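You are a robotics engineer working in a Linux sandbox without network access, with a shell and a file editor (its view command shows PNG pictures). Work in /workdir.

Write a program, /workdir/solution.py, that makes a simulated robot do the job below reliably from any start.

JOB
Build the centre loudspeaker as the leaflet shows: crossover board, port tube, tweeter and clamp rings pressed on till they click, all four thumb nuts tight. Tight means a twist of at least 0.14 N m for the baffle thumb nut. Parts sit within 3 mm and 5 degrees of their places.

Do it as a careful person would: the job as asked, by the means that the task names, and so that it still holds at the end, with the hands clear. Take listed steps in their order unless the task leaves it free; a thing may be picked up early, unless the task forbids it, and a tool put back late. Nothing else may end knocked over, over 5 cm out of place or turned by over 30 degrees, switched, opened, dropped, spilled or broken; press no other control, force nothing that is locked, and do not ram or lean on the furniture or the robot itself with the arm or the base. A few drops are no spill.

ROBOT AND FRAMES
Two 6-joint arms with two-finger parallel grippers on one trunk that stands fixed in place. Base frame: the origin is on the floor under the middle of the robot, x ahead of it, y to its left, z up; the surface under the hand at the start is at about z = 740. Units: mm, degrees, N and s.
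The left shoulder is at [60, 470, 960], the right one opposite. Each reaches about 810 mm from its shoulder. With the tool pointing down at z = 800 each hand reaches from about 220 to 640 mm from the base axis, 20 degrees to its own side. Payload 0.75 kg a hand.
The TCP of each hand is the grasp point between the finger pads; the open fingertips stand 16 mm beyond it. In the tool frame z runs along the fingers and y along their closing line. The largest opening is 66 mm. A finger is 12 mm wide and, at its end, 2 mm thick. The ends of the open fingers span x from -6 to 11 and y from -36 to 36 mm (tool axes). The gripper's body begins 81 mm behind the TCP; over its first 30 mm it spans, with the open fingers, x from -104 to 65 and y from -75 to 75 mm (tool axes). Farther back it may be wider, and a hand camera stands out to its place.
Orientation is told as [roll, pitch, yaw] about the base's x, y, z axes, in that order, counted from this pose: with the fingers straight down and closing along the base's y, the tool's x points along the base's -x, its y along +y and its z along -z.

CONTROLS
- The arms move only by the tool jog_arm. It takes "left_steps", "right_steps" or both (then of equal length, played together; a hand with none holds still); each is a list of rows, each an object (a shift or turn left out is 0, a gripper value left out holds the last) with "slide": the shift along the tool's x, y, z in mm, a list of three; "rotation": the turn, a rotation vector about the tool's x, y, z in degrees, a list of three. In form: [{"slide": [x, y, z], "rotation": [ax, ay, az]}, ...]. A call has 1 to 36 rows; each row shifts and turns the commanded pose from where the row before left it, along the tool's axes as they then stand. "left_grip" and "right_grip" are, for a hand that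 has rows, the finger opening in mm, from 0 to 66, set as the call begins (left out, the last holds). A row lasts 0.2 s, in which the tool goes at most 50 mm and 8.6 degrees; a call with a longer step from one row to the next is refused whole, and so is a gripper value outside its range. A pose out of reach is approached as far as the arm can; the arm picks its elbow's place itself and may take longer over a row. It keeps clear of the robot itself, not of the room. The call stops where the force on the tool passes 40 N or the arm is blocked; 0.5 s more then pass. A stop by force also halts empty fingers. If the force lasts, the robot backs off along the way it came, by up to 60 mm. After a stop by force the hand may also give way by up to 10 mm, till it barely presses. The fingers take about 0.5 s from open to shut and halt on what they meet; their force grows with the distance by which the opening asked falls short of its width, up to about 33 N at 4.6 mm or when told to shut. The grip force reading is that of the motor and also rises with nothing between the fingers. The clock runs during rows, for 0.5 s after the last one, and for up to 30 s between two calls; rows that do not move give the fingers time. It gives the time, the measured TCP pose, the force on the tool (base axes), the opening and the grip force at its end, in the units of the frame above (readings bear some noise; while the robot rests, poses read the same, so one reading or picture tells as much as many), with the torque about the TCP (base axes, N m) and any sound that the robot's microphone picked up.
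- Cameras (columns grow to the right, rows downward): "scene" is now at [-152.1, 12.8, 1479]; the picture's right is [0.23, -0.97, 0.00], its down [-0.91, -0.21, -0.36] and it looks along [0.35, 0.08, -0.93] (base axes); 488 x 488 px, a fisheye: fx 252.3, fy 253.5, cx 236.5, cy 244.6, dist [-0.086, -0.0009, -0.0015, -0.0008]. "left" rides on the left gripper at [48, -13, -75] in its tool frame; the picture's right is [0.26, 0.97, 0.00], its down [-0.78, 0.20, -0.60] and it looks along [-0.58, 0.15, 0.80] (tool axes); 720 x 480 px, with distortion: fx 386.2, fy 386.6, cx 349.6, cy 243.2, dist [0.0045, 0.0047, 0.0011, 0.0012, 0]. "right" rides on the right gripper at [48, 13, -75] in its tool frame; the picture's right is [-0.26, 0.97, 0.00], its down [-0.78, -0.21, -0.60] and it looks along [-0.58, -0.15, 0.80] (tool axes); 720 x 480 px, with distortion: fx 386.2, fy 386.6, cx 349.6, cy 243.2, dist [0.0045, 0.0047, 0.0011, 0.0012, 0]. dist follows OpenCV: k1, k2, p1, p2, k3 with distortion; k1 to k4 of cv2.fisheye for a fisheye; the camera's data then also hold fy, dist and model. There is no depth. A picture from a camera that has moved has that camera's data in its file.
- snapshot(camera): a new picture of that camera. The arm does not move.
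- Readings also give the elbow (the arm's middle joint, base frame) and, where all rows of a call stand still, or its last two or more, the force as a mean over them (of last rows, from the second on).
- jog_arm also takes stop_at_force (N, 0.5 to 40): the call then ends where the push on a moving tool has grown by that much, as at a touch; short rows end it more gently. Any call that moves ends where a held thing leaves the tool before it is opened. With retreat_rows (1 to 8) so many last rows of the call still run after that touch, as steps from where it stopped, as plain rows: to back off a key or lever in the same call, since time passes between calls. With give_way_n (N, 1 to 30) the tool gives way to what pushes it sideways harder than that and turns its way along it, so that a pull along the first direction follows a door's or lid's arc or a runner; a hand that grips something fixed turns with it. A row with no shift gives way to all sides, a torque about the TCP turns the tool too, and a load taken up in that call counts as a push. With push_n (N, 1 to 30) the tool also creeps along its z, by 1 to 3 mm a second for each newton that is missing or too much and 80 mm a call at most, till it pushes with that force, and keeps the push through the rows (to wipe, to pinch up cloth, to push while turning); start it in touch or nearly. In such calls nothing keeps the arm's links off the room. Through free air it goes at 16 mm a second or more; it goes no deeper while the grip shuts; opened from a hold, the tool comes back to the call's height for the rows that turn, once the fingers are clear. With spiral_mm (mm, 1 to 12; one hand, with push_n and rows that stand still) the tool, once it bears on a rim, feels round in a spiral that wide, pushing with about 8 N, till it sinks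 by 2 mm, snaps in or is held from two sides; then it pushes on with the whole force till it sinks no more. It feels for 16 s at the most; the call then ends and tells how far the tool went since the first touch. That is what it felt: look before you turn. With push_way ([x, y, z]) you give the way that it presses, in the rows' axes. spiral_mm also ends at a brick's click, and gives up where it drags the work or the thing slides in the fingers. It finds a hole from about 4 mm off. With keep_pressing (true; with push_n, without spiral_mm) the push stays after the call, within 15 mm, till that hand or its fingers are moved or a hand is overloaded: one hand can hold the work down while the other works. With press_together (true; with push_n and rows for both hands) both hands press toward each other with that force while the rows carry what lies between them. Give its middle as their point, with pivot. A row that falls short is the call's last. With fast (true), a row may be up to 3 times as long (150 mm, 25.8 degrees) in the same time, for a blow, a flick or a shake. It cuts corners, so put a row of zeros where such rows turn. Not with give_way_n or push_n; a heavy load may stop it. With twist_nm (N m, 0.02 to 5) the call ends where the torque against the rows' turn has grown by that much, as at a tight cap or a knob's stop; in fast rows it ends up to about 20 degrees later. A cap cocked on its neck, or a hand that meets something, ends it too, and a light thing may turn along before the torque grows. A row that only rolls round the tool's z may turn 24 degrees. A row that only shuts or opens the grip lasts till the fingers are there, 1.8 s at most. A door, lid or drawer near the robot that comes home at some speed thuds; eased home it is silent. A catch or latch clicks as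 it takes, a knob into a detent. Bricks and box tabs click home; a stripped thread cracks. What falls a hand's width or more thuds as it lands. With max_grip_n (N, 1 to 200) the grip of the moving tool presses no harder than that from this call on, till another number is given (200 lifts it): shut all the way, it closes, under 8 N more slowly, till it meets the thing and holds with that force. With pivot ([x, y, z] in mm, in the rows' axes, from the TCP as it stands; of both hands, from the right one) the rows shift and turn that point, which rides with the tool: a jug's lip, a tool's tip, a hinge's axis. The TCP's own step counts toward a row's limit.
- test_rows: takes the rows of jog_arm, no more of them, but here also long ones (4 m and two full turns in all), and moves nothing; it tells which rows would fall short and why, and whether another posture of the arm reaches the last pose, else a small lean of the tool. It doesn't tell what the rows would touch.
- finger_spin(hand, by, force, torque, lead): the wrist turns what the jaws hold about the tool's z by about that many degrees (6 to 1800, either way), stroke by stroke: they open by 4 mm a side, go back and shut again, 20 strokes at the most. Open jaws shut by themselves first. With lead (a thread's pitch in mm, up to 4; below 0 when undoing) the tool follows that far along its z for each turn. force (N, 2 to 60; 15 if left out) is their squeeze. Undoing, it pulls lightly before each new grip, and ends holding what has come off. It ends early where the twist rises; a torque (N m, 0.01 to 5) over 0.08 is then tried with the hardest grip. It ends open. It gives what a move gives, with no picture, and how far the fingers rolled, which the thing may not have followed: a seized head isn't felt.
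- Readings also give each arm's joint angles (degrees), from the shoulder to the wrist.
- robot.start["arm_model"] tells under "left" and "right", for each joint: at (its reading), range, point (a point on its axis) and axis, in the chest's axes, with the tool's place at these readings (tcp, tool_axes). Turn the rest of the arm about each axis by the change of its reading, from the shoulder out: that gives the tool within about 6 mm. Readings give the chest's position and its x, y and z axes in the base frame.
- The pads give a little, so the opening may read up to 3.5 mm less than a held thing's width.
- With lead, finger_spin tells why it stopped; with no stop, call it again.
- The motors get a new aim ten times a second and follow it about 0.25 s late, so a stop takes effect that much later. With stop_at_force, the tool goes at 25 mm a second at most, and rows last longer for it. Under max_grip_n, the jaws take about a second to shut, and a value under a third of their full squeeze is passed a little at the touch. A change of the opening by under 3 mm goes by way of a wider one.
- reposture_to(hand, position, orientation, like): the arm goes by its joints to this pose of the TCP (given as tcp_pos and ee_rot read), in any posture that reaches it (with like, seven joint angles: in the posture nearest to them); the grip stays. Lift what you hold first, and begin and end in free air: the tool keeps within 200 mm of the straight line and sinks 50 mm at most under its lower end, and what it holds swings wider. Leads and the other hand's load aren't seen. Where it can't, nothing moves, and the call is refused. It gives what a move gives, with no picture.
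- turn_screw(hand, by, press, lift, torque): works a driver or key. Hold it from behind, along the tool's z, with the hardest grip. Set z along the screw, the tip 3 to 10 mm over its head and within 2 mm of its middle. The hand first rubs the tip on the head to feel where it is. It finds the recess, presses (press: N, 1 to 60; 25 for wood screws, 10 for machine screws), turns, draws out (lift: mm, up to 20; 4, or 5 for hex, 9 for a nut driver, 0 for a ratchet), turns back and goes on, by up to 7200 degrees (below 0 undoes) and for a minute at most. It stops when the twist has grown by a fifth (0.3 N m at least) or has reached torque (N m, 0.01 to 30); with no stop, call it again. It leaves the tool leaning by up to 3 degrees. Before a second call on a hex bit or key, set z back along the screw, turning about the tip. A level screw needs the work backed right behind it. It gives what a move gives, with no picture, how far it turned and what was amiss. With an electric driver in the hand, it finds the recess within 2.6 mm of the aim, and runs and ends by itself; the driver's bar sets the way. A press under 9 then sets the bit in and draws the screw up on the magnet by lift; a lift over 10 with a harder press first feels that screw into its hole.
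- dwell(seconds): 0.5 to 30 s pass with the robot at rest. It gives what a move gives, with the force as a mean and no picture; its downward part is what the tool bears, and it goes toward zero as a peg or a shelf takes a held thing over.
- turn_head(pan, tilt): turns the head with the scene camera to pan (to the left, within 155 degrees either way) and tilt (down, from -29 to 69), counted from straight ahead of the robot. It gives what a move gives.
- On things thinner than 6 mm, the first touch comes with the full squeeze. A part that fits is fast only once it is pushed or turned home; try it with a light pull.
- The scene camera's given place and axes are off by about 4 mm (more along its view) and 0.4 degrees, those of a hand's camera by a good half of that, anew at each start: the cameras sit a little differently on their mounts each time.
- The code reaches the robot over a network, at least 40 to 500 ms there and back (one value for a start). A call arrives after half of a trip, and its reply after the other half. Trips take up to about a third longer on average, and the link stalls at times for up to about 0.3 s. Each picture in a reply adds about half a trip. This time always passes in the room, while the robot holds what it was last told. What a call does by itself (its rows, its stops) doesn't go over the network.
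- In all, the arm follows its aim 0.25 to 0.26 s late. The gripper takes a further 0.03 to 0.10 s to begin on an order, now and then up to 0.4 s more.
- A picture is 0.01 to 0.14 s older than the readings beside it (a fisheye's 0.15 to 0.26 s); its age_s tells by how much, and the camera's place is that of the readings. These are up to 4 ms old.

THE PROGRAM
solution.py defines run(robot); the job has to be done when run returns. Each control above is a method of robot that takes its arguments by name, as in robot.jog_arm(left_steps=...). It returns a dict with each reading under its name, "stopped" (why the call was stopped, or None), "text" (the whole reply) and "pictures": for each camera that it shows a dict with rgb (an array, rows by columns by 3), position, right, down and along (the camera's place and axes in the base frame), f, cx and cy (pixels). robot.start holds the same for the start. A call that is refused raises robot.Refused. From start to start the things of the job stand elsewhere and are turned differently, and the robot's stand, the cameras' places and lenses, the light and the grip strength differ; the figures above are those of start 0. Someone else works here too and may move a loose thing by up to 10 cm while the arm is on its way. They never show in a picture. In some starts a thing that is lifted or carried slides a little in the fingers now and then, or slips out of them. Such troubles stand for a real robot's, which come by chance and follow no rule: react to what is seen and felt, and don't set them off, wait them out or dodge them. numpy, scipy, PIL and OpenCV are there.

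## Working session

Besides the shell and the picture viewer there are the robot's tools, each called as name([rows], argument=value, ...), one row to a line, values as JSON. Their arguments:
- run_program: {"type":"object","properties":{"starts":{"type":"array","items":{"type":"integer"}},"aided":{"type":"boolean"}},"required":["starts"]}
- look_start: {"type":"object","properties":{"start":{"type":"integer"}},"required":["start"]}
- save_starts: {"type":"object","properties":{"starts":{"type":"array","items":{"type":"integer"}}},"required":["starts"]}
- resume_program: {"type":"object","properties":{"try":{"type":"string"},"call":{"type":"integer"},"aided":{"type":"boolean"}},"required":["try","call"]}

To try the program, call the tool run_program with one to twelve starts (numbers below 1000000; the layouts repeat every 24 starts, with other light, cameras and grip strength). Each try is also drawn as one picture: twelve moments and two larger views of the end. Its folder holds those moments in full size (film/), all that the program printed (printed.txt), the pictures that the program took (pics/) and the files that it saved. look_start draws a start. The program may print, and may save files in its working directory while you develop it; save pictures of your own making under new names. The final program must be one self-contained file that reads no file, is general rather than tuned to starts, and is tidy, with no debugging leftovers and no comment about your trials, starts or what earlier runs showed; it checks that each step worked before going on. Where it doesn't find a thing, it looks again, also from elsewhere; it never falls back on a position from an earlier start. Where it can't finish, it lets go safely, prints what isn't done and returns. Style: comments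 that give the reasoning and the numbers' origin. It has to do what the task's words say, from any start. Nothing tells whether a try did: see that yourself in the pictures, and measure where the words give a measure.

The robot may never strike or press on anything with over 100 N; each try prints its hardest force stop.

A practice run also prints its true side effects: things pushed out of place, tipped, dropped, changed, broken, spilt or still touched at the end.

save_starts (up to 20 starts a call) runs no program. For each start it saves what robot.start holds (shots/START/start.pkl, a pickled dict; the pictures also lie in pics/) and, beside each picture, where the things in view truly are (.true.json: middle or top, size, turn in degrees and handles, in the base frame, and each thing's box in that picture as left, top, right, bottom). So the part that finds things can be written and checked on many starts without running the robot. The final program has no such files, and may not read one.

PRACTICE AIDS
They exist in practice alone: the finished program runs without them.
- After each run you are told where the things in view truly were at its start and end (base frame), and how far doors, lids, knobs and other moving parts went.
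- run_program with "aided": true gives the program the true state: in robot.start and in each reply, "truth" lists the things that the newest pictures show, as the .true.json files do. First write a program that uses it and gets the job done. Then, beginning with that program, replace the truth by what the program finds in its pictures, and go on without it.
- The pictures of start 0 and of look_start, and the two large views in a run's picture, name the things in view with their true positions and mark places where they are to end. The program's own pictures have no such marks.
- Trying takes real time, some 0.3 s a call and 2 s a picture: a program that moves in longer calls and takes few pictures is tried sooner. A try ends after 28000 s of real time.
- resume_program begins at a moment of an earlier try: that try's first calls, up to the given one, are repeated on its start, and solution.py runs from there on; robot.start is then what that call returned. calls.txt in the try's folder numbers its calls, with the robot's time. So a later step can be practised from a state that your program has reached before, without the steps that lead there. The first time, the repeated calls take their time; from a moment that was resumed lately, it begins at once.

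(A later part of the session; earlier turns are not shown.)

```bash
cd /workdir && ls -la . src tmp runs | head -120 && wc -l src/*.py && cat build.py harness.py exp1.py
```

```text
.:
total 192
drwxr-xr-x  8 agent agent  4096 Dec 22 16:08 .
drwxr-xr-x 22 root  root   4096 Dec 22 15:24 ..
-rw-r--r--  1 agent agent  4611 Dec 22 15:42 base0.py
-rw-r--r--  1 agent agent   676 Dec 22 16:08 build.py
-rw-r--r--  1 agent agent  4571 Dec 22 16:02 dev.py
-rw-r--r--  1 agent agent  2575 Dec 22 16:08 exp1.py
-rw-r--r--  1 agent agent  3220 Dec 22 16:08 harness.py
-rw-r--r--  1 agent agent   909 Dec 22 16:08 kinsim.py
-rw-r--r--  1 agent agent   797 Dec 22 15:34 montage.py
drwxr-xr-x  2 agent agent  4096 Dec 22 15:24 pics
-rw-r--r--  1 agent agent   998 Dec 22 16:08 replay.py
drwxr-xr-x 28 agent agent  4096 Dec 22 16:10 runs
drwxr-xr-x 26 agent agent  4096 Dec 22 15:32 shots
-rw-r--r--  1 agent agent   461 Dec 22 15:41 showlog.py
-rw-r--r--  1 agent agent 60287 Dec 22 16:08 solution.py
drwxr-xr-x  2 agent agent  4096 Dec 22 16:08 src
drwxr-xr-x  3 agent agent  4096 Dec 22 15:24 start0
-rw-r--r--  1 agent agent   947 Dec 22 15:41 t1.py
-rw-r--r--  1 agent agent  1016 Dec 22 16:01 t10.py
-rw-r--r--  1 agent agent  1493 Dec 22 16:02 t11.py
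-rw-r--r--  1 agent agent  1233 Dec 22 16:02 t12.py
-rw-r--r--  1 agent agent  1792 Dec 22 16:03 t13.py
-rw-r--r--  1 agent agent  1735 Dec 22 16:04 t14.py
-rw-r--r--  1 agent agent  2461 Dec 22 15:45 t2.py
-rw-r--r--  1 agent agent  1847 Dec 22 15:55 t3.py
-rw-r--r--  1 agent agent  2296 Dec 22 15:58 t4.py
-rw-r--r--  1 agent agent   457 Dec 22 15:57 t5.py
-rw-r--r--  1 agent agent  1940 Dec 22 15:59 t6.py
-rw-r--r--  1 agent agent   530 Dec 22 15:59 t7.py
-rw-r--r--  1 agent agent  3259 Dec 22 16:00 t8.py
-rw-r--r--  1 agent agent   963 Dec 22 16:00 t9.py
drwxr-xr-x  2 agent agent  4096 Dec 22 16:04 tmp

runs:
total 112
drwxr-xr-x 28 agent agent 4096 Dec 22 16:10 .
drwxr-xr-x  8 agent agent 4096 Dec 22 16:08 ..
drwxr-xr-x  3 agent agent 4096 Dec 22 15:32 003_start1
drwxr-xr-x  4 agent agent 4096 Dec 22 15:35 004_start0
drwxr-xr-x  4 agent agent 4096 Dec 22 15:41 005_start12
drwxr-xr-x  4 agent agent 4096 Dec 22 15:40 005_start15
drwxr-xr-x  4 agent agent 4096 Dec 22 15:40 005_start8
drwxr-xr-x  4 agent agent 4096 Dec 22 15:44 006_start12
drwxr-xr-x  4 agent agent 4096 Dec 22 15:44 006_start15
drwxr-xr-x  4 agent agent 4096 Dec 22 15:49 007_start0
drwxr-xr-x  4 agent agent 4096 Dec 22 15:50 007_start1
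drwxr-xr-x  4 agent agent 4096 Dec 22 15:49 007_start10
drwxr-xr-x  4 agent agent 4096 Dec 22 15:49 007_start11
drwxr-xr-x  4 agent agent 4096 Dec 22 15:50 007_start2
drwxr-xr-x  4 agent agent 4096 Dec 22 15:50 007_start3
drwxr-xr-x  4 agent agent 4096 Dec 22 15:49 007_start4
drwxr-xr-x  4 agent agent 4096 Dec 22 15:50 007_start5
drwxr-xr-x  4 agent agent 4096 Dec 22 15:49 007_start6
drwxr-xr-x  4 agent agent 4096 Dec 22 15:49 007_start7
drwxr-xr-x  4 agent agent 4096 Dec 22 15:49 007_start8
drwxr-xr-x  4 agent agent 4096 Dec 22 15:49 007_start9
drwxr-xr-x  4 agent agent 4096 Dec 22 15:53 008_start15
drwxr-xr-x  4 agent agent 4096 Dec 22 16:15 009_start12
drwxr-xr-x  4 agent agent 4096 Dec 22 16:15 009_start13
drwxr-xr-x  4 agent agent 4096 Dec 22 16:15 009_start15
drwxr-xr-x  4 agent agent 4096 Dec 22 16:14 009_start17
drwxr-xr-x  4 agent agent 4096 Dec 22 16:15 009_start18
drwxr-xr-x  4 agent agent 4096 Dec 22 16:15 009_start8

src:
total 76
drwxr-xr-x 2 agent agent  4096 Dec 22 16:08 .
drwxr-xr-x 8 agent agent  4096 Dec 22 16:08 ..
-rw-r--r-- 1 agent agent  3357 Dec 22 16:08 a_geometry.py
-rw-r--r-- 1 agent agent  7630 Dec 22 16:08 b_shapes.py
-rw-r--r-- 1 agent agent  2652 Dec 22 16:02 c_kinematics.py
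-rw-r--r-- 1 agent agent 11904 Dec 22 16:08 d_view.py
-rw-r--r-- 1 agent agent  3083 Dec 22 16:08 e_gripper.py
-rw-r--r-- 1 agent agent  2893 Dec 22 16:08 f_parts.py
-rw-r--r-- 1 agent agent  4138 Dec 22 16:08 g_calibration.py
-rw-r--r-- 1 agent agent  1361 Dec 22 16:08 h_world.py
-rw-r--r-- 1 agent agent 11744 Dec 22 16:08 i_arm.py
-rw-r--r-- 1 agent agent  5720 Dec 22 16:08 k_bench.py

tmp:
total 499148
drwxr-xr-x 2 agent agent     4096 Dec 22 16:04 .
drwxr-xr-x 8 agent agent     4096 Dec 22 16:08 ..
-rw-r--r-- 1 agent agent    28541 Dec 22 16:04 all.py
-rw-r--r-- 1 agent agent   162562 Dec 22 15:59 cal_0.pkl
-rw-r--r-- 1 agent agent   162562 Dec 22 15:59 cal_6.pkl
-rw-r--r-- 1 agent agent    74592 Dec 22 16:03 layouts.pkl
-rw-r--r-- 1 agent agent  1281424 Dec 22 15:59 lin.pkl
-rw-r--r-- 1 agent agent  2281369 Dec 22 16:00 m1.png
-rw-r--r-- 1 agent agent   200898 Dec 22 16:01 p.png
-rw-r--r-- 1 agent agent   227456 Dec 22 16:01 play.npy
-rw-r--r-- 1 agent agent  8579780 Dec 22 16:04 scenes.pkl
-rw-r--r-- 1 agent agent 41503449 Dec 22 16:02 views0.pkl
-rw-r--r-- 1 agent agent 41503149 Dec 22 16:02 views1.pkl
-rw-r--r-- 1 agent agent 41502997 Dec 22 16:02 views10.pkl
-rw-r--r-- 1 agent agent 41503613 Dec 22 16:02 views11.pkl
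-rw-r--r-- 1 agent agent 41503006 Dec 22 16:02 views2.pkl
-rw-r--r-- 1 agent agent 41503006 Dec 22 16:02 views3.pkl
-rw-r--r-- 1 agent agent 41502800 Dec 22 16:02 views4.pkl
-rw-r--r-- 1 agent agent 41503149 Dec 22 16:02 views5.pkl
-rw-r--r-- 1 agent agent 41503308 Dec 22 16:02 views6.pkl
-rw-r--r-- 1 agent agent 41502717 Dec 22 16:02 views7.pkl
-rw-r--r-- 1 agent agent 41503573 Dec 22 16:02 views8.pkl
-rw-r--r-- 1 agent agent 41502987 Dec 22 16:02 views9.pkl
  134 src/a_geometry.py
  165 src/b_shapes.py
   69 src/c_kinematics.py
  237 src/d_view.py
   61 src/e_gripper.py
   72 src/f_parts.py
   86 src/g_calibration.py
   38 src/h_world.py
  255 src/i_arm.py
  119 src/k_bench.py
 1236 total
"""build.py EXP [RUN CHECKPOINT] -> solution.py ; build.py final"""
import glob,sys,pickle,base64,zlib
src=''.join(open(f).read() for f in sorted(glob.glob('/workdir/src/[a-y]_*.py')))
if sys.argv[1]=='final': src+=open('/workdir/src/z_run.py').read()
else:
    state=''
    if len(sys.argv)>2:
        c=[c for c in pickle.load(open(f'/workdir/runs/{sys.argv[2]}/log.pkl','rb'))['check'] if sys.argv[3] in (c[0],str(c[1]))][0]
        state=base64.b64encode(zlib.compress(c[2])).decode();print('call',c[1])
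    src+=open('/workdir/harness.py').read()+open(sys.argv[1]).read()+'\nSTATE=%r\n'%state
compile(src,'solution.py','exec');open('/workdir/solution.py','w').write(src)
# ---- development harness (not part of the final program) ----
import pickle as _pk, io as _io, sys as _sys, time as _time, traceback as _tb, contextlib as _cl, base64 as _b64, zlib as _zl, os as _os
np.set_printoptions(suppress=True,linewidth=200,precision=2)
class Rec:
    def __init__(s,robot):
        s._r=robot;s.start=robot.start;s.Refused=robot.Refused;s.log=[('start',{},s._slim(robot.start))];s.truth=[];s._t(robot.start)
    def _slim(s,r):
        r=dict(r);r['pictures']={k:{**p,'rgb':cv2.imencode('.png',np.asarray(p['rgb']))[1] if not getattr(s._r,'fake',0) else None} for k,p in r.get('pictures',{}).items()};return r
    def _t(s,r):
        if r.get('truth'): s.truth=r['truth']
    def __getattr__(s,n):
        f=getattr(s._r,n)
        def call(**kw):
            try: r=f(**kw)
            except s.Refused as e: s.log.append((n,kw,{'refused':str(e)}));print('REFUSED',e);raise
            s.log.append((n,kw,s._slim(r)));s._t(r)
            if r.get('stopped') or r.get('sound') or 'sound' in r.get('text',''): print('  [%d] %s stopped=%s %s'%(len(s.log)-1,n,r.get('stopped'),[l for l in r['text'].split('\n') if 'sound' in l]))
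            return r
        return call
def N(): return len(REC.log)-1
class _P(_pk.Pickler):
    def persistent_id(s,o):
        if isinstance(o,Rec): return 'ROBOT'
        return _NAMED.get(id(o))
class _U(_pk.Unpickler):
    def persistent_load(s,k): return REC if k=='ROBOT' else globals()[k]
def checkpoint(obj,name):
    global _NAMED
    _NAMED={id(v):k for k,v in globals().items() if not k.startswith('_') and k!='REC' and ((isinstance(v,type) and v.__module__==Rec.__module__) or (k.isupper() and type(v).__module__==Rec.__module__))}
    b=_io.BytesIO();_P(b).dump(obj);CHECK.append((name,N(),b.getvalue()));print('== checkpoint',name,'call',N(),'real %.0f'%(_time.time()-_T0))
def restore(): return _U(_io.BytesIO(_zl.decompress(_b64.b64decode(STATE)))).load() if STATE else None
CHECK=[];FITS=[]
def _spy(name):
    f=getattr(View,name);depth=_spy.depth
    def g(s,shape,*a,**k):
        depth[0]+=1
        try: r=f(s,shape,*a,**k)
        finally: depth[0]-=1
        if not depth[0] and hasattr(s,'_n'):
            px=s.project(apply(r.pose,s.visible(shape,r.pose,k.get('cover',a[2] if len(a)>2 and name!='scan' else ()))[:,:3]));FITS.append((s._n,px[s.sees(px)].astype(np.float16),r.share,r.count,r.pose))
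        return r
    setattr(View,name,g)
_spy.depth=[0]
for _n in ('fit','locate','scan'): _spy(_n)
_vi=View.__init__
def _vinit(s,*a,**k): _vi(s,*a,**k);s._n=N()
View.__init__=_vinit
LOOKS=[];_al=Arm.look
def _look(s):
    v=_al(s);LOOKS.append(dict(n=N(),camera=v.camera,mount=s.mount,gap=s.gap,side=s.side));return v
Arm.look=_look
def run(robot):
    global REC,_T0
    REC=Rec(robot);_T0=_time.time();fake=getattr(robot,'fake',0)
    try:
        with (_cl.nullcontext() if fake else _cl.redirect_stdout(open('out.txt','w',buffering=1))):
            try: body(REC)
            except Exception: print(_tb.format_exc())
            print('END calls',N(),'real %.0f cpu %.0f'%(_time.time()-_T0,_time.process_time()))
    finally:
        if not fake: _pk.dump(dict(log=REC.log,check=CHECK,fits=FITS,looks=LOOKS),open('log.pkl','wb'))
def true_things(b):
    out=[]
    for t in REC.alltruth:
        if not any(k in t['name'] for k in('nut','ring','woofer','tweeter','tube','board','pad','brace','front baffle')):continue
        s=Shape();h=np.array(t['size'])/2;s.box((-h[0],h[0]),(-h[1],h[1]),(0,t['foot_top_z'][1]-t['foot_top_z'][0]));th=Thing(t['name'],s,flat_pose(*t['centre'][:2],t['foot_top_z'][0],t['yaw']));th.t=t;out.append(th)
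    return out
def body(robot):
    b=Bench(robot);b.find_large_things();print([(t.name,t.pose[:2,3]) for t in b.world.things])
    b.calibrate();K=b.calibration
    print(b.cabinet.pose,np.array([difference(K.landmarks[0],K.camera(s,q)@rel) for _,s,q,rel,_ in K.sightings]))
    T=[]
    for n,k,r in REC.log:
        for t in r.get('truth',[]):
            if 'foot_top_z' in t and not any(u['name']==t['name'] and norm(np.subtract(u['centre'],t['centre']))<5 for u in T):T.append(t)
    REC.alltruth=T;b.T=T;P=true_things(b);b.world.things+=P
    checkpoint(b,'cal')
    rs=np.random.RandomState(0)
    for arm in b.arms[::-1]:
        b.use(arm);done=set()
        for th in sorted(P,key=lambda t:norm(t.pose[:3,3]-shoulder(arm.side))):
            key=th.name,th.t['tilt']
            if key in done or (arm.side=='left')!=any(k in th.name for k in('board','pad','brace','front')):continue
            done.add(key);c=np.array(th.t['centre']);big=max(th.t['size']);C=[]
            for i in range(400):
                p=arm.facing(c+(big>200)*rs.uniform(-90,90)*th.pose[:3,0],rs.uniform(-150,150),rs.uniform(-30,45),rs.uniform(125,170)+min(big,160)*.6,(350,135))
                e=(p@arm.mount)[:3,3]
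                if arm.reaches(p,570) and b.world.clearance(arm.points(p))>20 and not any(s.hides(apply(inv(q),[c]),apply(inv(q),e),5)[0] for s,q in b.world.cover(th,*b.trays)):C.append((unit(e-c)[2],p))
            C.sort(key=lambda a:a[0])
            if len(C)<5:continue
            for el,p in sorted([C[int(i)] for i in np.linspace(0,len(C)-1,5)],key=lambda a:inverse(arm.side,a[1])[5]*-np.sign(arm.joints[5])):
                arm.travel(p);e=difference(p,arm.pose());arm.look();LOOKS[-1]['t']=th.t;print(N(),th.name,round(el,2),e)
        for i in range(5):
            g=flat_pose(rs.uniform(300,420),SIDES[arm.side]*rs.uniform(40,200),900,rs.uniform(-90,90))@DOWN
            arm.travel(shift(z=30)@g);e0=difference(shift(z=30)@g,arm.pose());arm.glide(g);e=difference(g,arm.pose());n=N();ok=arm.settle(g);print('settle',e0,e,ok,N()-n,difference(g,arm.pose()),end=' ')
            arm.glide(shift(z=-10)@g,3);print(difference(shift(z=-10)@g,arm.pose()))
```

```bash
cd /workdir && cat src/a_geometry.py src/b_shapes.py src/c_kinematics.py
```

```text
import copy
import functools
import itertools

import cv2
import numpy as np
from scipy.spatial.transform import Rotation

# ----------------------------------------------------------------------------
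# Geometry. Poses are 4 x 4 matrices; lengths are mm and angles degrees.
# ----------------------------------------------------------------------------

EX, EY, EZ = np.eye(3)


def rot(vector):
    """Pose that turns by a rotation vector."""
    pose = np.eye(4)
    pose[:3, :3] = cv2.Rodrigues(np.radians(np.asarray(vector, float)))[0]
    return pose


def rx(angle):
    return rot(EX * angle)


def ry(angle):
    return rot(EY * angle)


def rz(angle):
    return rot(EZ * angle)


def shift(x=0.0, y=0.0, z=0.0):
    pose = np.eye(4)
    pose[:3, 3] = x, y, z
    return pose


def inv(pose):
    out = np.eye(4)
    out[:3, :3] = pose[:3, :3].T
    out[:3, 3] = -out[:3, :3] @ pose[:3, 3]
    return out


def apply(pose, points):
    return np.asarray(points, float) @ pose[:3, :3].T + pose[:3, 3]


def norm(vectors):
    return np.linalg.norm(vectors, axis=-1)


def unit(vectors):
    vectors = np.asarray(vectors, float)
    return vectors / np.maximum(norm(vectors), 1e-9)[..., None]


def wrap(angle, period=360.0):
    return (angle + period / 2) % period - period / 2


def heading(vector):
    return float(np.degrees(np.arctan2(vector[1], vector[0])))


def turn_of(pose):
    return Rotation.from_matrix(pose[:3, :3]).as_rotvec(degrees=True)


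def tilt_of(pose):
    """Angle between the pose's z axis and the z axis of its parent frame."""
    return float(np.degrees(np.arccos(np.clip(pose[2, 2], -1, 1))))


def swing(start, end):
    """The smallest rotation vector that takes one direction into another."""
    axis = np.cross(unit(start), unit(end))
    angle = np.degrees(np.arctan2(norm(axis), unit(start) @ unit(end)))
    return unit(axis) * angle


def motion(step, about=(0, 0, 0)):
    """Pose of a six-vector: a shift, and a turn about a point."""
    pose = rot(step[3:6])
    about = np.asarray(about, float)
    pose[:3, 3] = about + step[:3] - pose[:3, :3] @ about
    return pose


def moved(pose, step):
    """The pose shifted, and turned about its own origin, in parent axes."""
    return motion(np.asarray(step, float), pose[:3, 3]) @ pose


def difference(goal, pose):
    """The six-vector for which moved(pose, step) is goal."""
    return np.r_[goal[:3, 3] - pose[:3, 3], turn_of(goal @ inv(pose))]


def flat_pose(x, y, z, yaw=0.0):
    return shift(x, y, z) @ rz(yaw)


def levelled(pose, z=None):
    """The pose with its tilt taken out, and put at height z if given."""
    return flat_pose(*pose[:2, 3], pose[2, 3] if z is None else z,
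                     heading(pose[:, 0]))


def lever(offset):
    """Maps a six-vector about one point to one about a point at offset."""
    out = np.eye(6)
    out[:3, 3:] = np.radians(np.cross(np.eye(3), offset).T)
    return out


def both_axes(pose):
    """The pose's rotation, for six-vectors."""
    return np.kron(np.eye(2), pose[:3, :3])


def grid(*axes):
    """All combinations of the given values, one to a row."""
    return np.array(list(itertools.product(*axes)), float)


def span(low, high, step):
    """Evenly spaced values from low to high, at most step apart."""
    return np.linspace(low, high, int(np.ceil(abs(high - low) / step)) + 1)


# ----------------------------------------------------------------------------
# Shapes: the edges by which a thing is known, and the solids that hide them.
# ----------------------------------------------------------------------------

# How the colour changes across an edge, going away from the face that it
# bounds, as weights on red, green and blue. ANY takes a change of any kind.
ANY = (0.0, 0.0, 0.0)
DARK = (0.34, 0.33, 0.33)
LIGHT = (-0.34, -0.33, -0.33)
PALE = (0.0, -0.2, -0.8)
GREY = (0.9, 0.0, -0.8)
GREEN = (1.0, -0.2, 0.0)
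YELLOW = (-0.5, -0.5, 0.0)
BRASS = (-0.15, 0.0, 1.0)


class Shape:
    """Edge samples and convex solids of a thing, in its own frame.

    A sample holds a point, its tangent, the outward direction, a colour, and
    whether it is a square corner that only shows as part of the silhouette.
    """

    def __init__(self, step=3.0):
        self.step = step
        self.samples = np.zeros((0, 13))
        self.boxes = []
        self.cones = []
        self.flanks = []

    @staticmethod
    def _rows(points, tangent, outward, colour, corner):
        parts = [np.broadcast_to(np.asarray(part, float), points.shape)
                 for part in (points, tangent, outward, colour)]
        return np.column_stack(parts + [np.full(len(points), float(corner))])

    def _line_rows(self, start, end, outward, colour, step=None, corner=False):
        start, way = np.array(start, float), np.subtract(end, start)
        count = max(1, int(norm(way) / (step or self.step) + 0.37))
        along = (np.arange(count)[:, None] + 1) / (count + 1)
        return self._rows(start + along * way, unit(way), outward, colour, corner)

    def line(self, start, end, outward, colour=ANY, step=None, corner=False):
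        self.samples = np.vstack([self.samples, self._line_rows(
            start, end, outward, colour, step, corner)])

    def circle(self, centre, radius, colour=ANY, step=None, facing=0):
        """A level circle round a disc of that colour.

        facing is 1 or -1 for the silhouette of a solid's top or bottom.
        """
        count = max(12, int(2 * np.pi * radius / (step or self.step)))
        angle = np.arange(count) * 2 * np.pi / count
        out = np.c_[np.cos(angle), np.sin(angle), np.zeros(count)]
        self.samples = np.vstack([self.samples, self._rows(
            centre + radius * out, np.cross(EZ, out), out + facing * EZ, colour,
            facing != 0)])

    def rectangle(self, xs, ys, z, colour=ANY, step=None):
        for x, y, sign in zip(sorted(xs), sorted(ys), (-1, 1)):
            self.line((x, ys[0], z), (x, ys[1], z), sign * EX, colour, step)
            self.line((xs[0], y, z), (xs[1], y, z), sign * EY, colour, step)

    def box(self, xs, ys, zs, colour=None, step=None):
        """A solid box; with a colour, its silhouette is made of edges."""
        box = np.sort([xs, ys, zs], axis=1).T.astype(float)
        self.boxes.append(box)
        if colour is None:
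            return
        middle, half = box.mean(0), (box[1] - box[0]) / 2
        for out in grid(*[(-1, 0, 1)] * 3):
            if np.count_nonzero(out) == 2:
                self.line(middle + half * (out - (out == 0)),
                          middle + half * (out + (out == 0)),
                          out, colour, step, corner=True)

    def cone(self, centre, zs, radii, colour=None):
        """An upright round solid; with a colour, its flanks are edges too."""
        cone = np.array(centre, float), zs, np.broadcast_to(radii, 2)
        self.cones.append(cone)
        if colour is not None:
            self.flanks.append((cone, colour))

    def add(self, other, offset):
        """Take in another shape that sits unturned at an offset."""
        offset = np.array(offset, float)
        self.samples = np.vstack([self.samples,
                                  other.samples + np.r_[offset, np.zeros(10)]])
        self.boxes += [box + offset for box in other.boxes]

        def placed(cone):
            return cone[0] + offset[:2], np.add(cone[1], offset[2]), cone[2]

        self.cones += [placed(cone) for cone in other.cones]
        self.flanks += [(placed(cone), hue) for cone, hue in other.flanks]

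    def distance(self, points):
        """How far each point is from the nearest solid; below 0 inside one."""
        nearest = np.full(len(points), np.inf)
        excesses = [np.maximum(low - points, points - high)
                    for low, high in self.boxes]
        for centre, zs, radii in self.cones:
            z = points[:, 2]
            excesses.append(np.c_[
                norm(points[:, :2] - centre) - np.interp(z, zs, radii),
                np.maximum(zs[0] - z, z - zs[1])])
        for excess in excesses:
            nearest = np.minimum(nearest, norm(np.maximum(excess, 0))
                                 + np.minimum(excess.max(1), 0))
        return nearest

    def bounds(self):
        """The lowest and the highest corner of a box round the solids."""
        corners = np.vstack(self.boxes + [
            [np.r_[centre - max(radii), zs[0]], np.r_[centre + max(radii), zs[1]]]
            for centre, zs, radii in self.cones])
        return corners.min(0), corners.max(0)

    def hides(self, points, eye, grow=-0.25):
        """Which points lie behind the solids, grown by a margin."""
        way = eye - points
        way[np.abs(way) < 1e-6] = 1e-6
        hidden = np.zeros(len(points), bool)
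        for low, high in self.boxes:
            near, far = (low - grow - points) / way, (high + grow - points) / way
            hidden |= (np.maximum(np.minimum(near, far).max(1), 0)
                       < np.minimum(np.maximum(near, far).min(1), 1))
        level = (way[:, :2] ** 2).sum(1)
        for centre, zs, radii in self.cones:
            # A cone counts as three cylinders that lie inside it.
            cuts = np.linspace(0, 1, 2 if radii[0] == radii[1] else 4)
            offset = points[:, :2] - centre
            nearest = -(offset * way[:, :2]).sum(1) / level
            for part in zip(cuts, cuts[1:]):
                low, high = np.interp(part, (0, 1), zs)
                ends = np.sort(np.clip(
                    (np.array([[low - grow], [high + grow]]) - points[:, 2])
                    / way[:, 2], 0, 1), axis=0)
                closest = offset + np.clip(nearest, *ends)[:, None] * way[:, :2]
                radius = np.interp(part, (0, 1), radii).min() + grow
                hidden |= (ends[0] < ends[1]) & (norm(closest) < radius)
        return hidden

    def edges(self, eye):
        """The edge samples that can be seen from a point."""
        point, tangent, outward = np.split(self.samples[:, :9], 3, axis=1)
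        grazed = (np.abs((outward * (eye - point)).sum(1))
                  < np.abs((np.cross(tangent, outward) * (eye - point)).sum(1)))
        rows = [self.samples[grazed | (self.samples[:, 12] == 0)]]
        for (centre, zs, radii), colour in self.flanks:
            to_eye = eye[:2] - centre
            slope = (radii[1] - radii[0]) / (zs[1] - zs[0])
            cosine = (radii[0] + slope * (eye[2] - zs[0])) / norm(to_eye)
            if abs(cosine) < 0.98:
                for sign in (-1, 1):
                    out = rz(heading(to_eye)
                             + sign * np.degrees(np.arccos(cosine)))[:3, 0]
                    rows.append(self._line_rows(
                        *(np.r_[centre, z] + r * out for z, r in zip(zs, radii)),
                        out, colour, min(self.step, 2.0)))
        rows = np.vstack(rows)
        return rows[~self.hides(rows[:, :3], eye)]


# ----------------------------------------------------------------------------
# The arm's joints. The link lengths are those of robot.start["arm_model"].
# ----------------------------------------------------------------------------

SIDES = {"left": 1, "right": -1}
UPPER_ARM = float(np.hypot(300.0, 59.5))
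ELBOW_KINK = float(np.degrees(np.arctan2(59.5, 300.0)))
FOREARM = 300.0
HAND = 199.8
DOWN = np.diag([-1.0, 1.0, -1.0, 1.0])  # the tool at roll, pitch and yaw 0


def shoulder(side):
    return np.array([60.0, 470.0 * SIDES[side], 960.0])


def joint_axes(side):
    roll = -SIDES[side] * EZ
    return np.array([roll, EY, EY, roll, EY, roll])


def links(side, joints, errors=None):
    """The frames of the six joints and the tool; errors displace the joints."""
    offsets = (shoulder(side), (0, 0, 0), (59.5, 0, 300.0), (0, 0, 0),
               (0, 0, FOREARM), (0, 0, 0))
    frames, frame = [], np.eye(4)
    for n, axis in enumerate(joint_axes(side)):
        frame = frame @ shift(*offsets[n])
        if errors is not None:
            frame = frame @ motion(errors[n])
        frames.append(frame)
        frame = frame @ rot(axis * joints[n])
    return frames + [frame @ shift(z=HAND)]


def forward(side, joints):
    return links(side, joints)[-1]


def inverse(side, pose):
    """The joints for a tool pose, elbow up; stretched if it is out of reach."""
    wrist = pose[:3, 3] - HAND * pose[:3, 2] - shoulder(side)
    bend = np.arccos(np.clip((wrist @ wrist - UPPER_ARM ** 2 - FOREARM ** 2)
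                             / (2 * UPPER_ARM * FOREARM), -1, 1))
    lean = np.arctan2(norm(wrist[:2]), wrist[2]) - np.arctan2(
        FOREARM * np.sin(bend), UPPER_ARM + FOREARM * np.cos(bend))
    bend, lean, sign = np.degrees(bend), np.degrees(lean), -SIDES[side]
    rest = inv(rz(heading(wrist)) @ ry(lean + bend)) @ pose
    return np.array([sign * heading(wrist), lean - ELBOW_KINK, bend + ELBOW_KINK,
                     sign * heading(rest[:, 2]), tilt_of(rest),
                     sign * heading((-rest[2, 0], rest[2, 1]))])


def jacobian(side, joints):
    """The tool's step, as moved() takes it, for a degree of each joint."""
    *frames, tool = links(side, joints)
    frames = np.array(frames)
    axes = np.einsum("nab,nb->na", frames[:, :3, :3], joint_axes(side))
    arms = tool[:3, 3] - frames[:, :3, 3]
    return np.vstack([np.radians(np.cross(axes, arms)).T, axes.T])


def read_pose(side, reply):
    pose = shift(*reply[side + "_tcp_pos"])
    pose[:3, :3] = Rotation.from_euler("xyz", reply[side + "_ee_rot"],
                                       degrees=True).as_matrix()
    return pose @ DOWN
```

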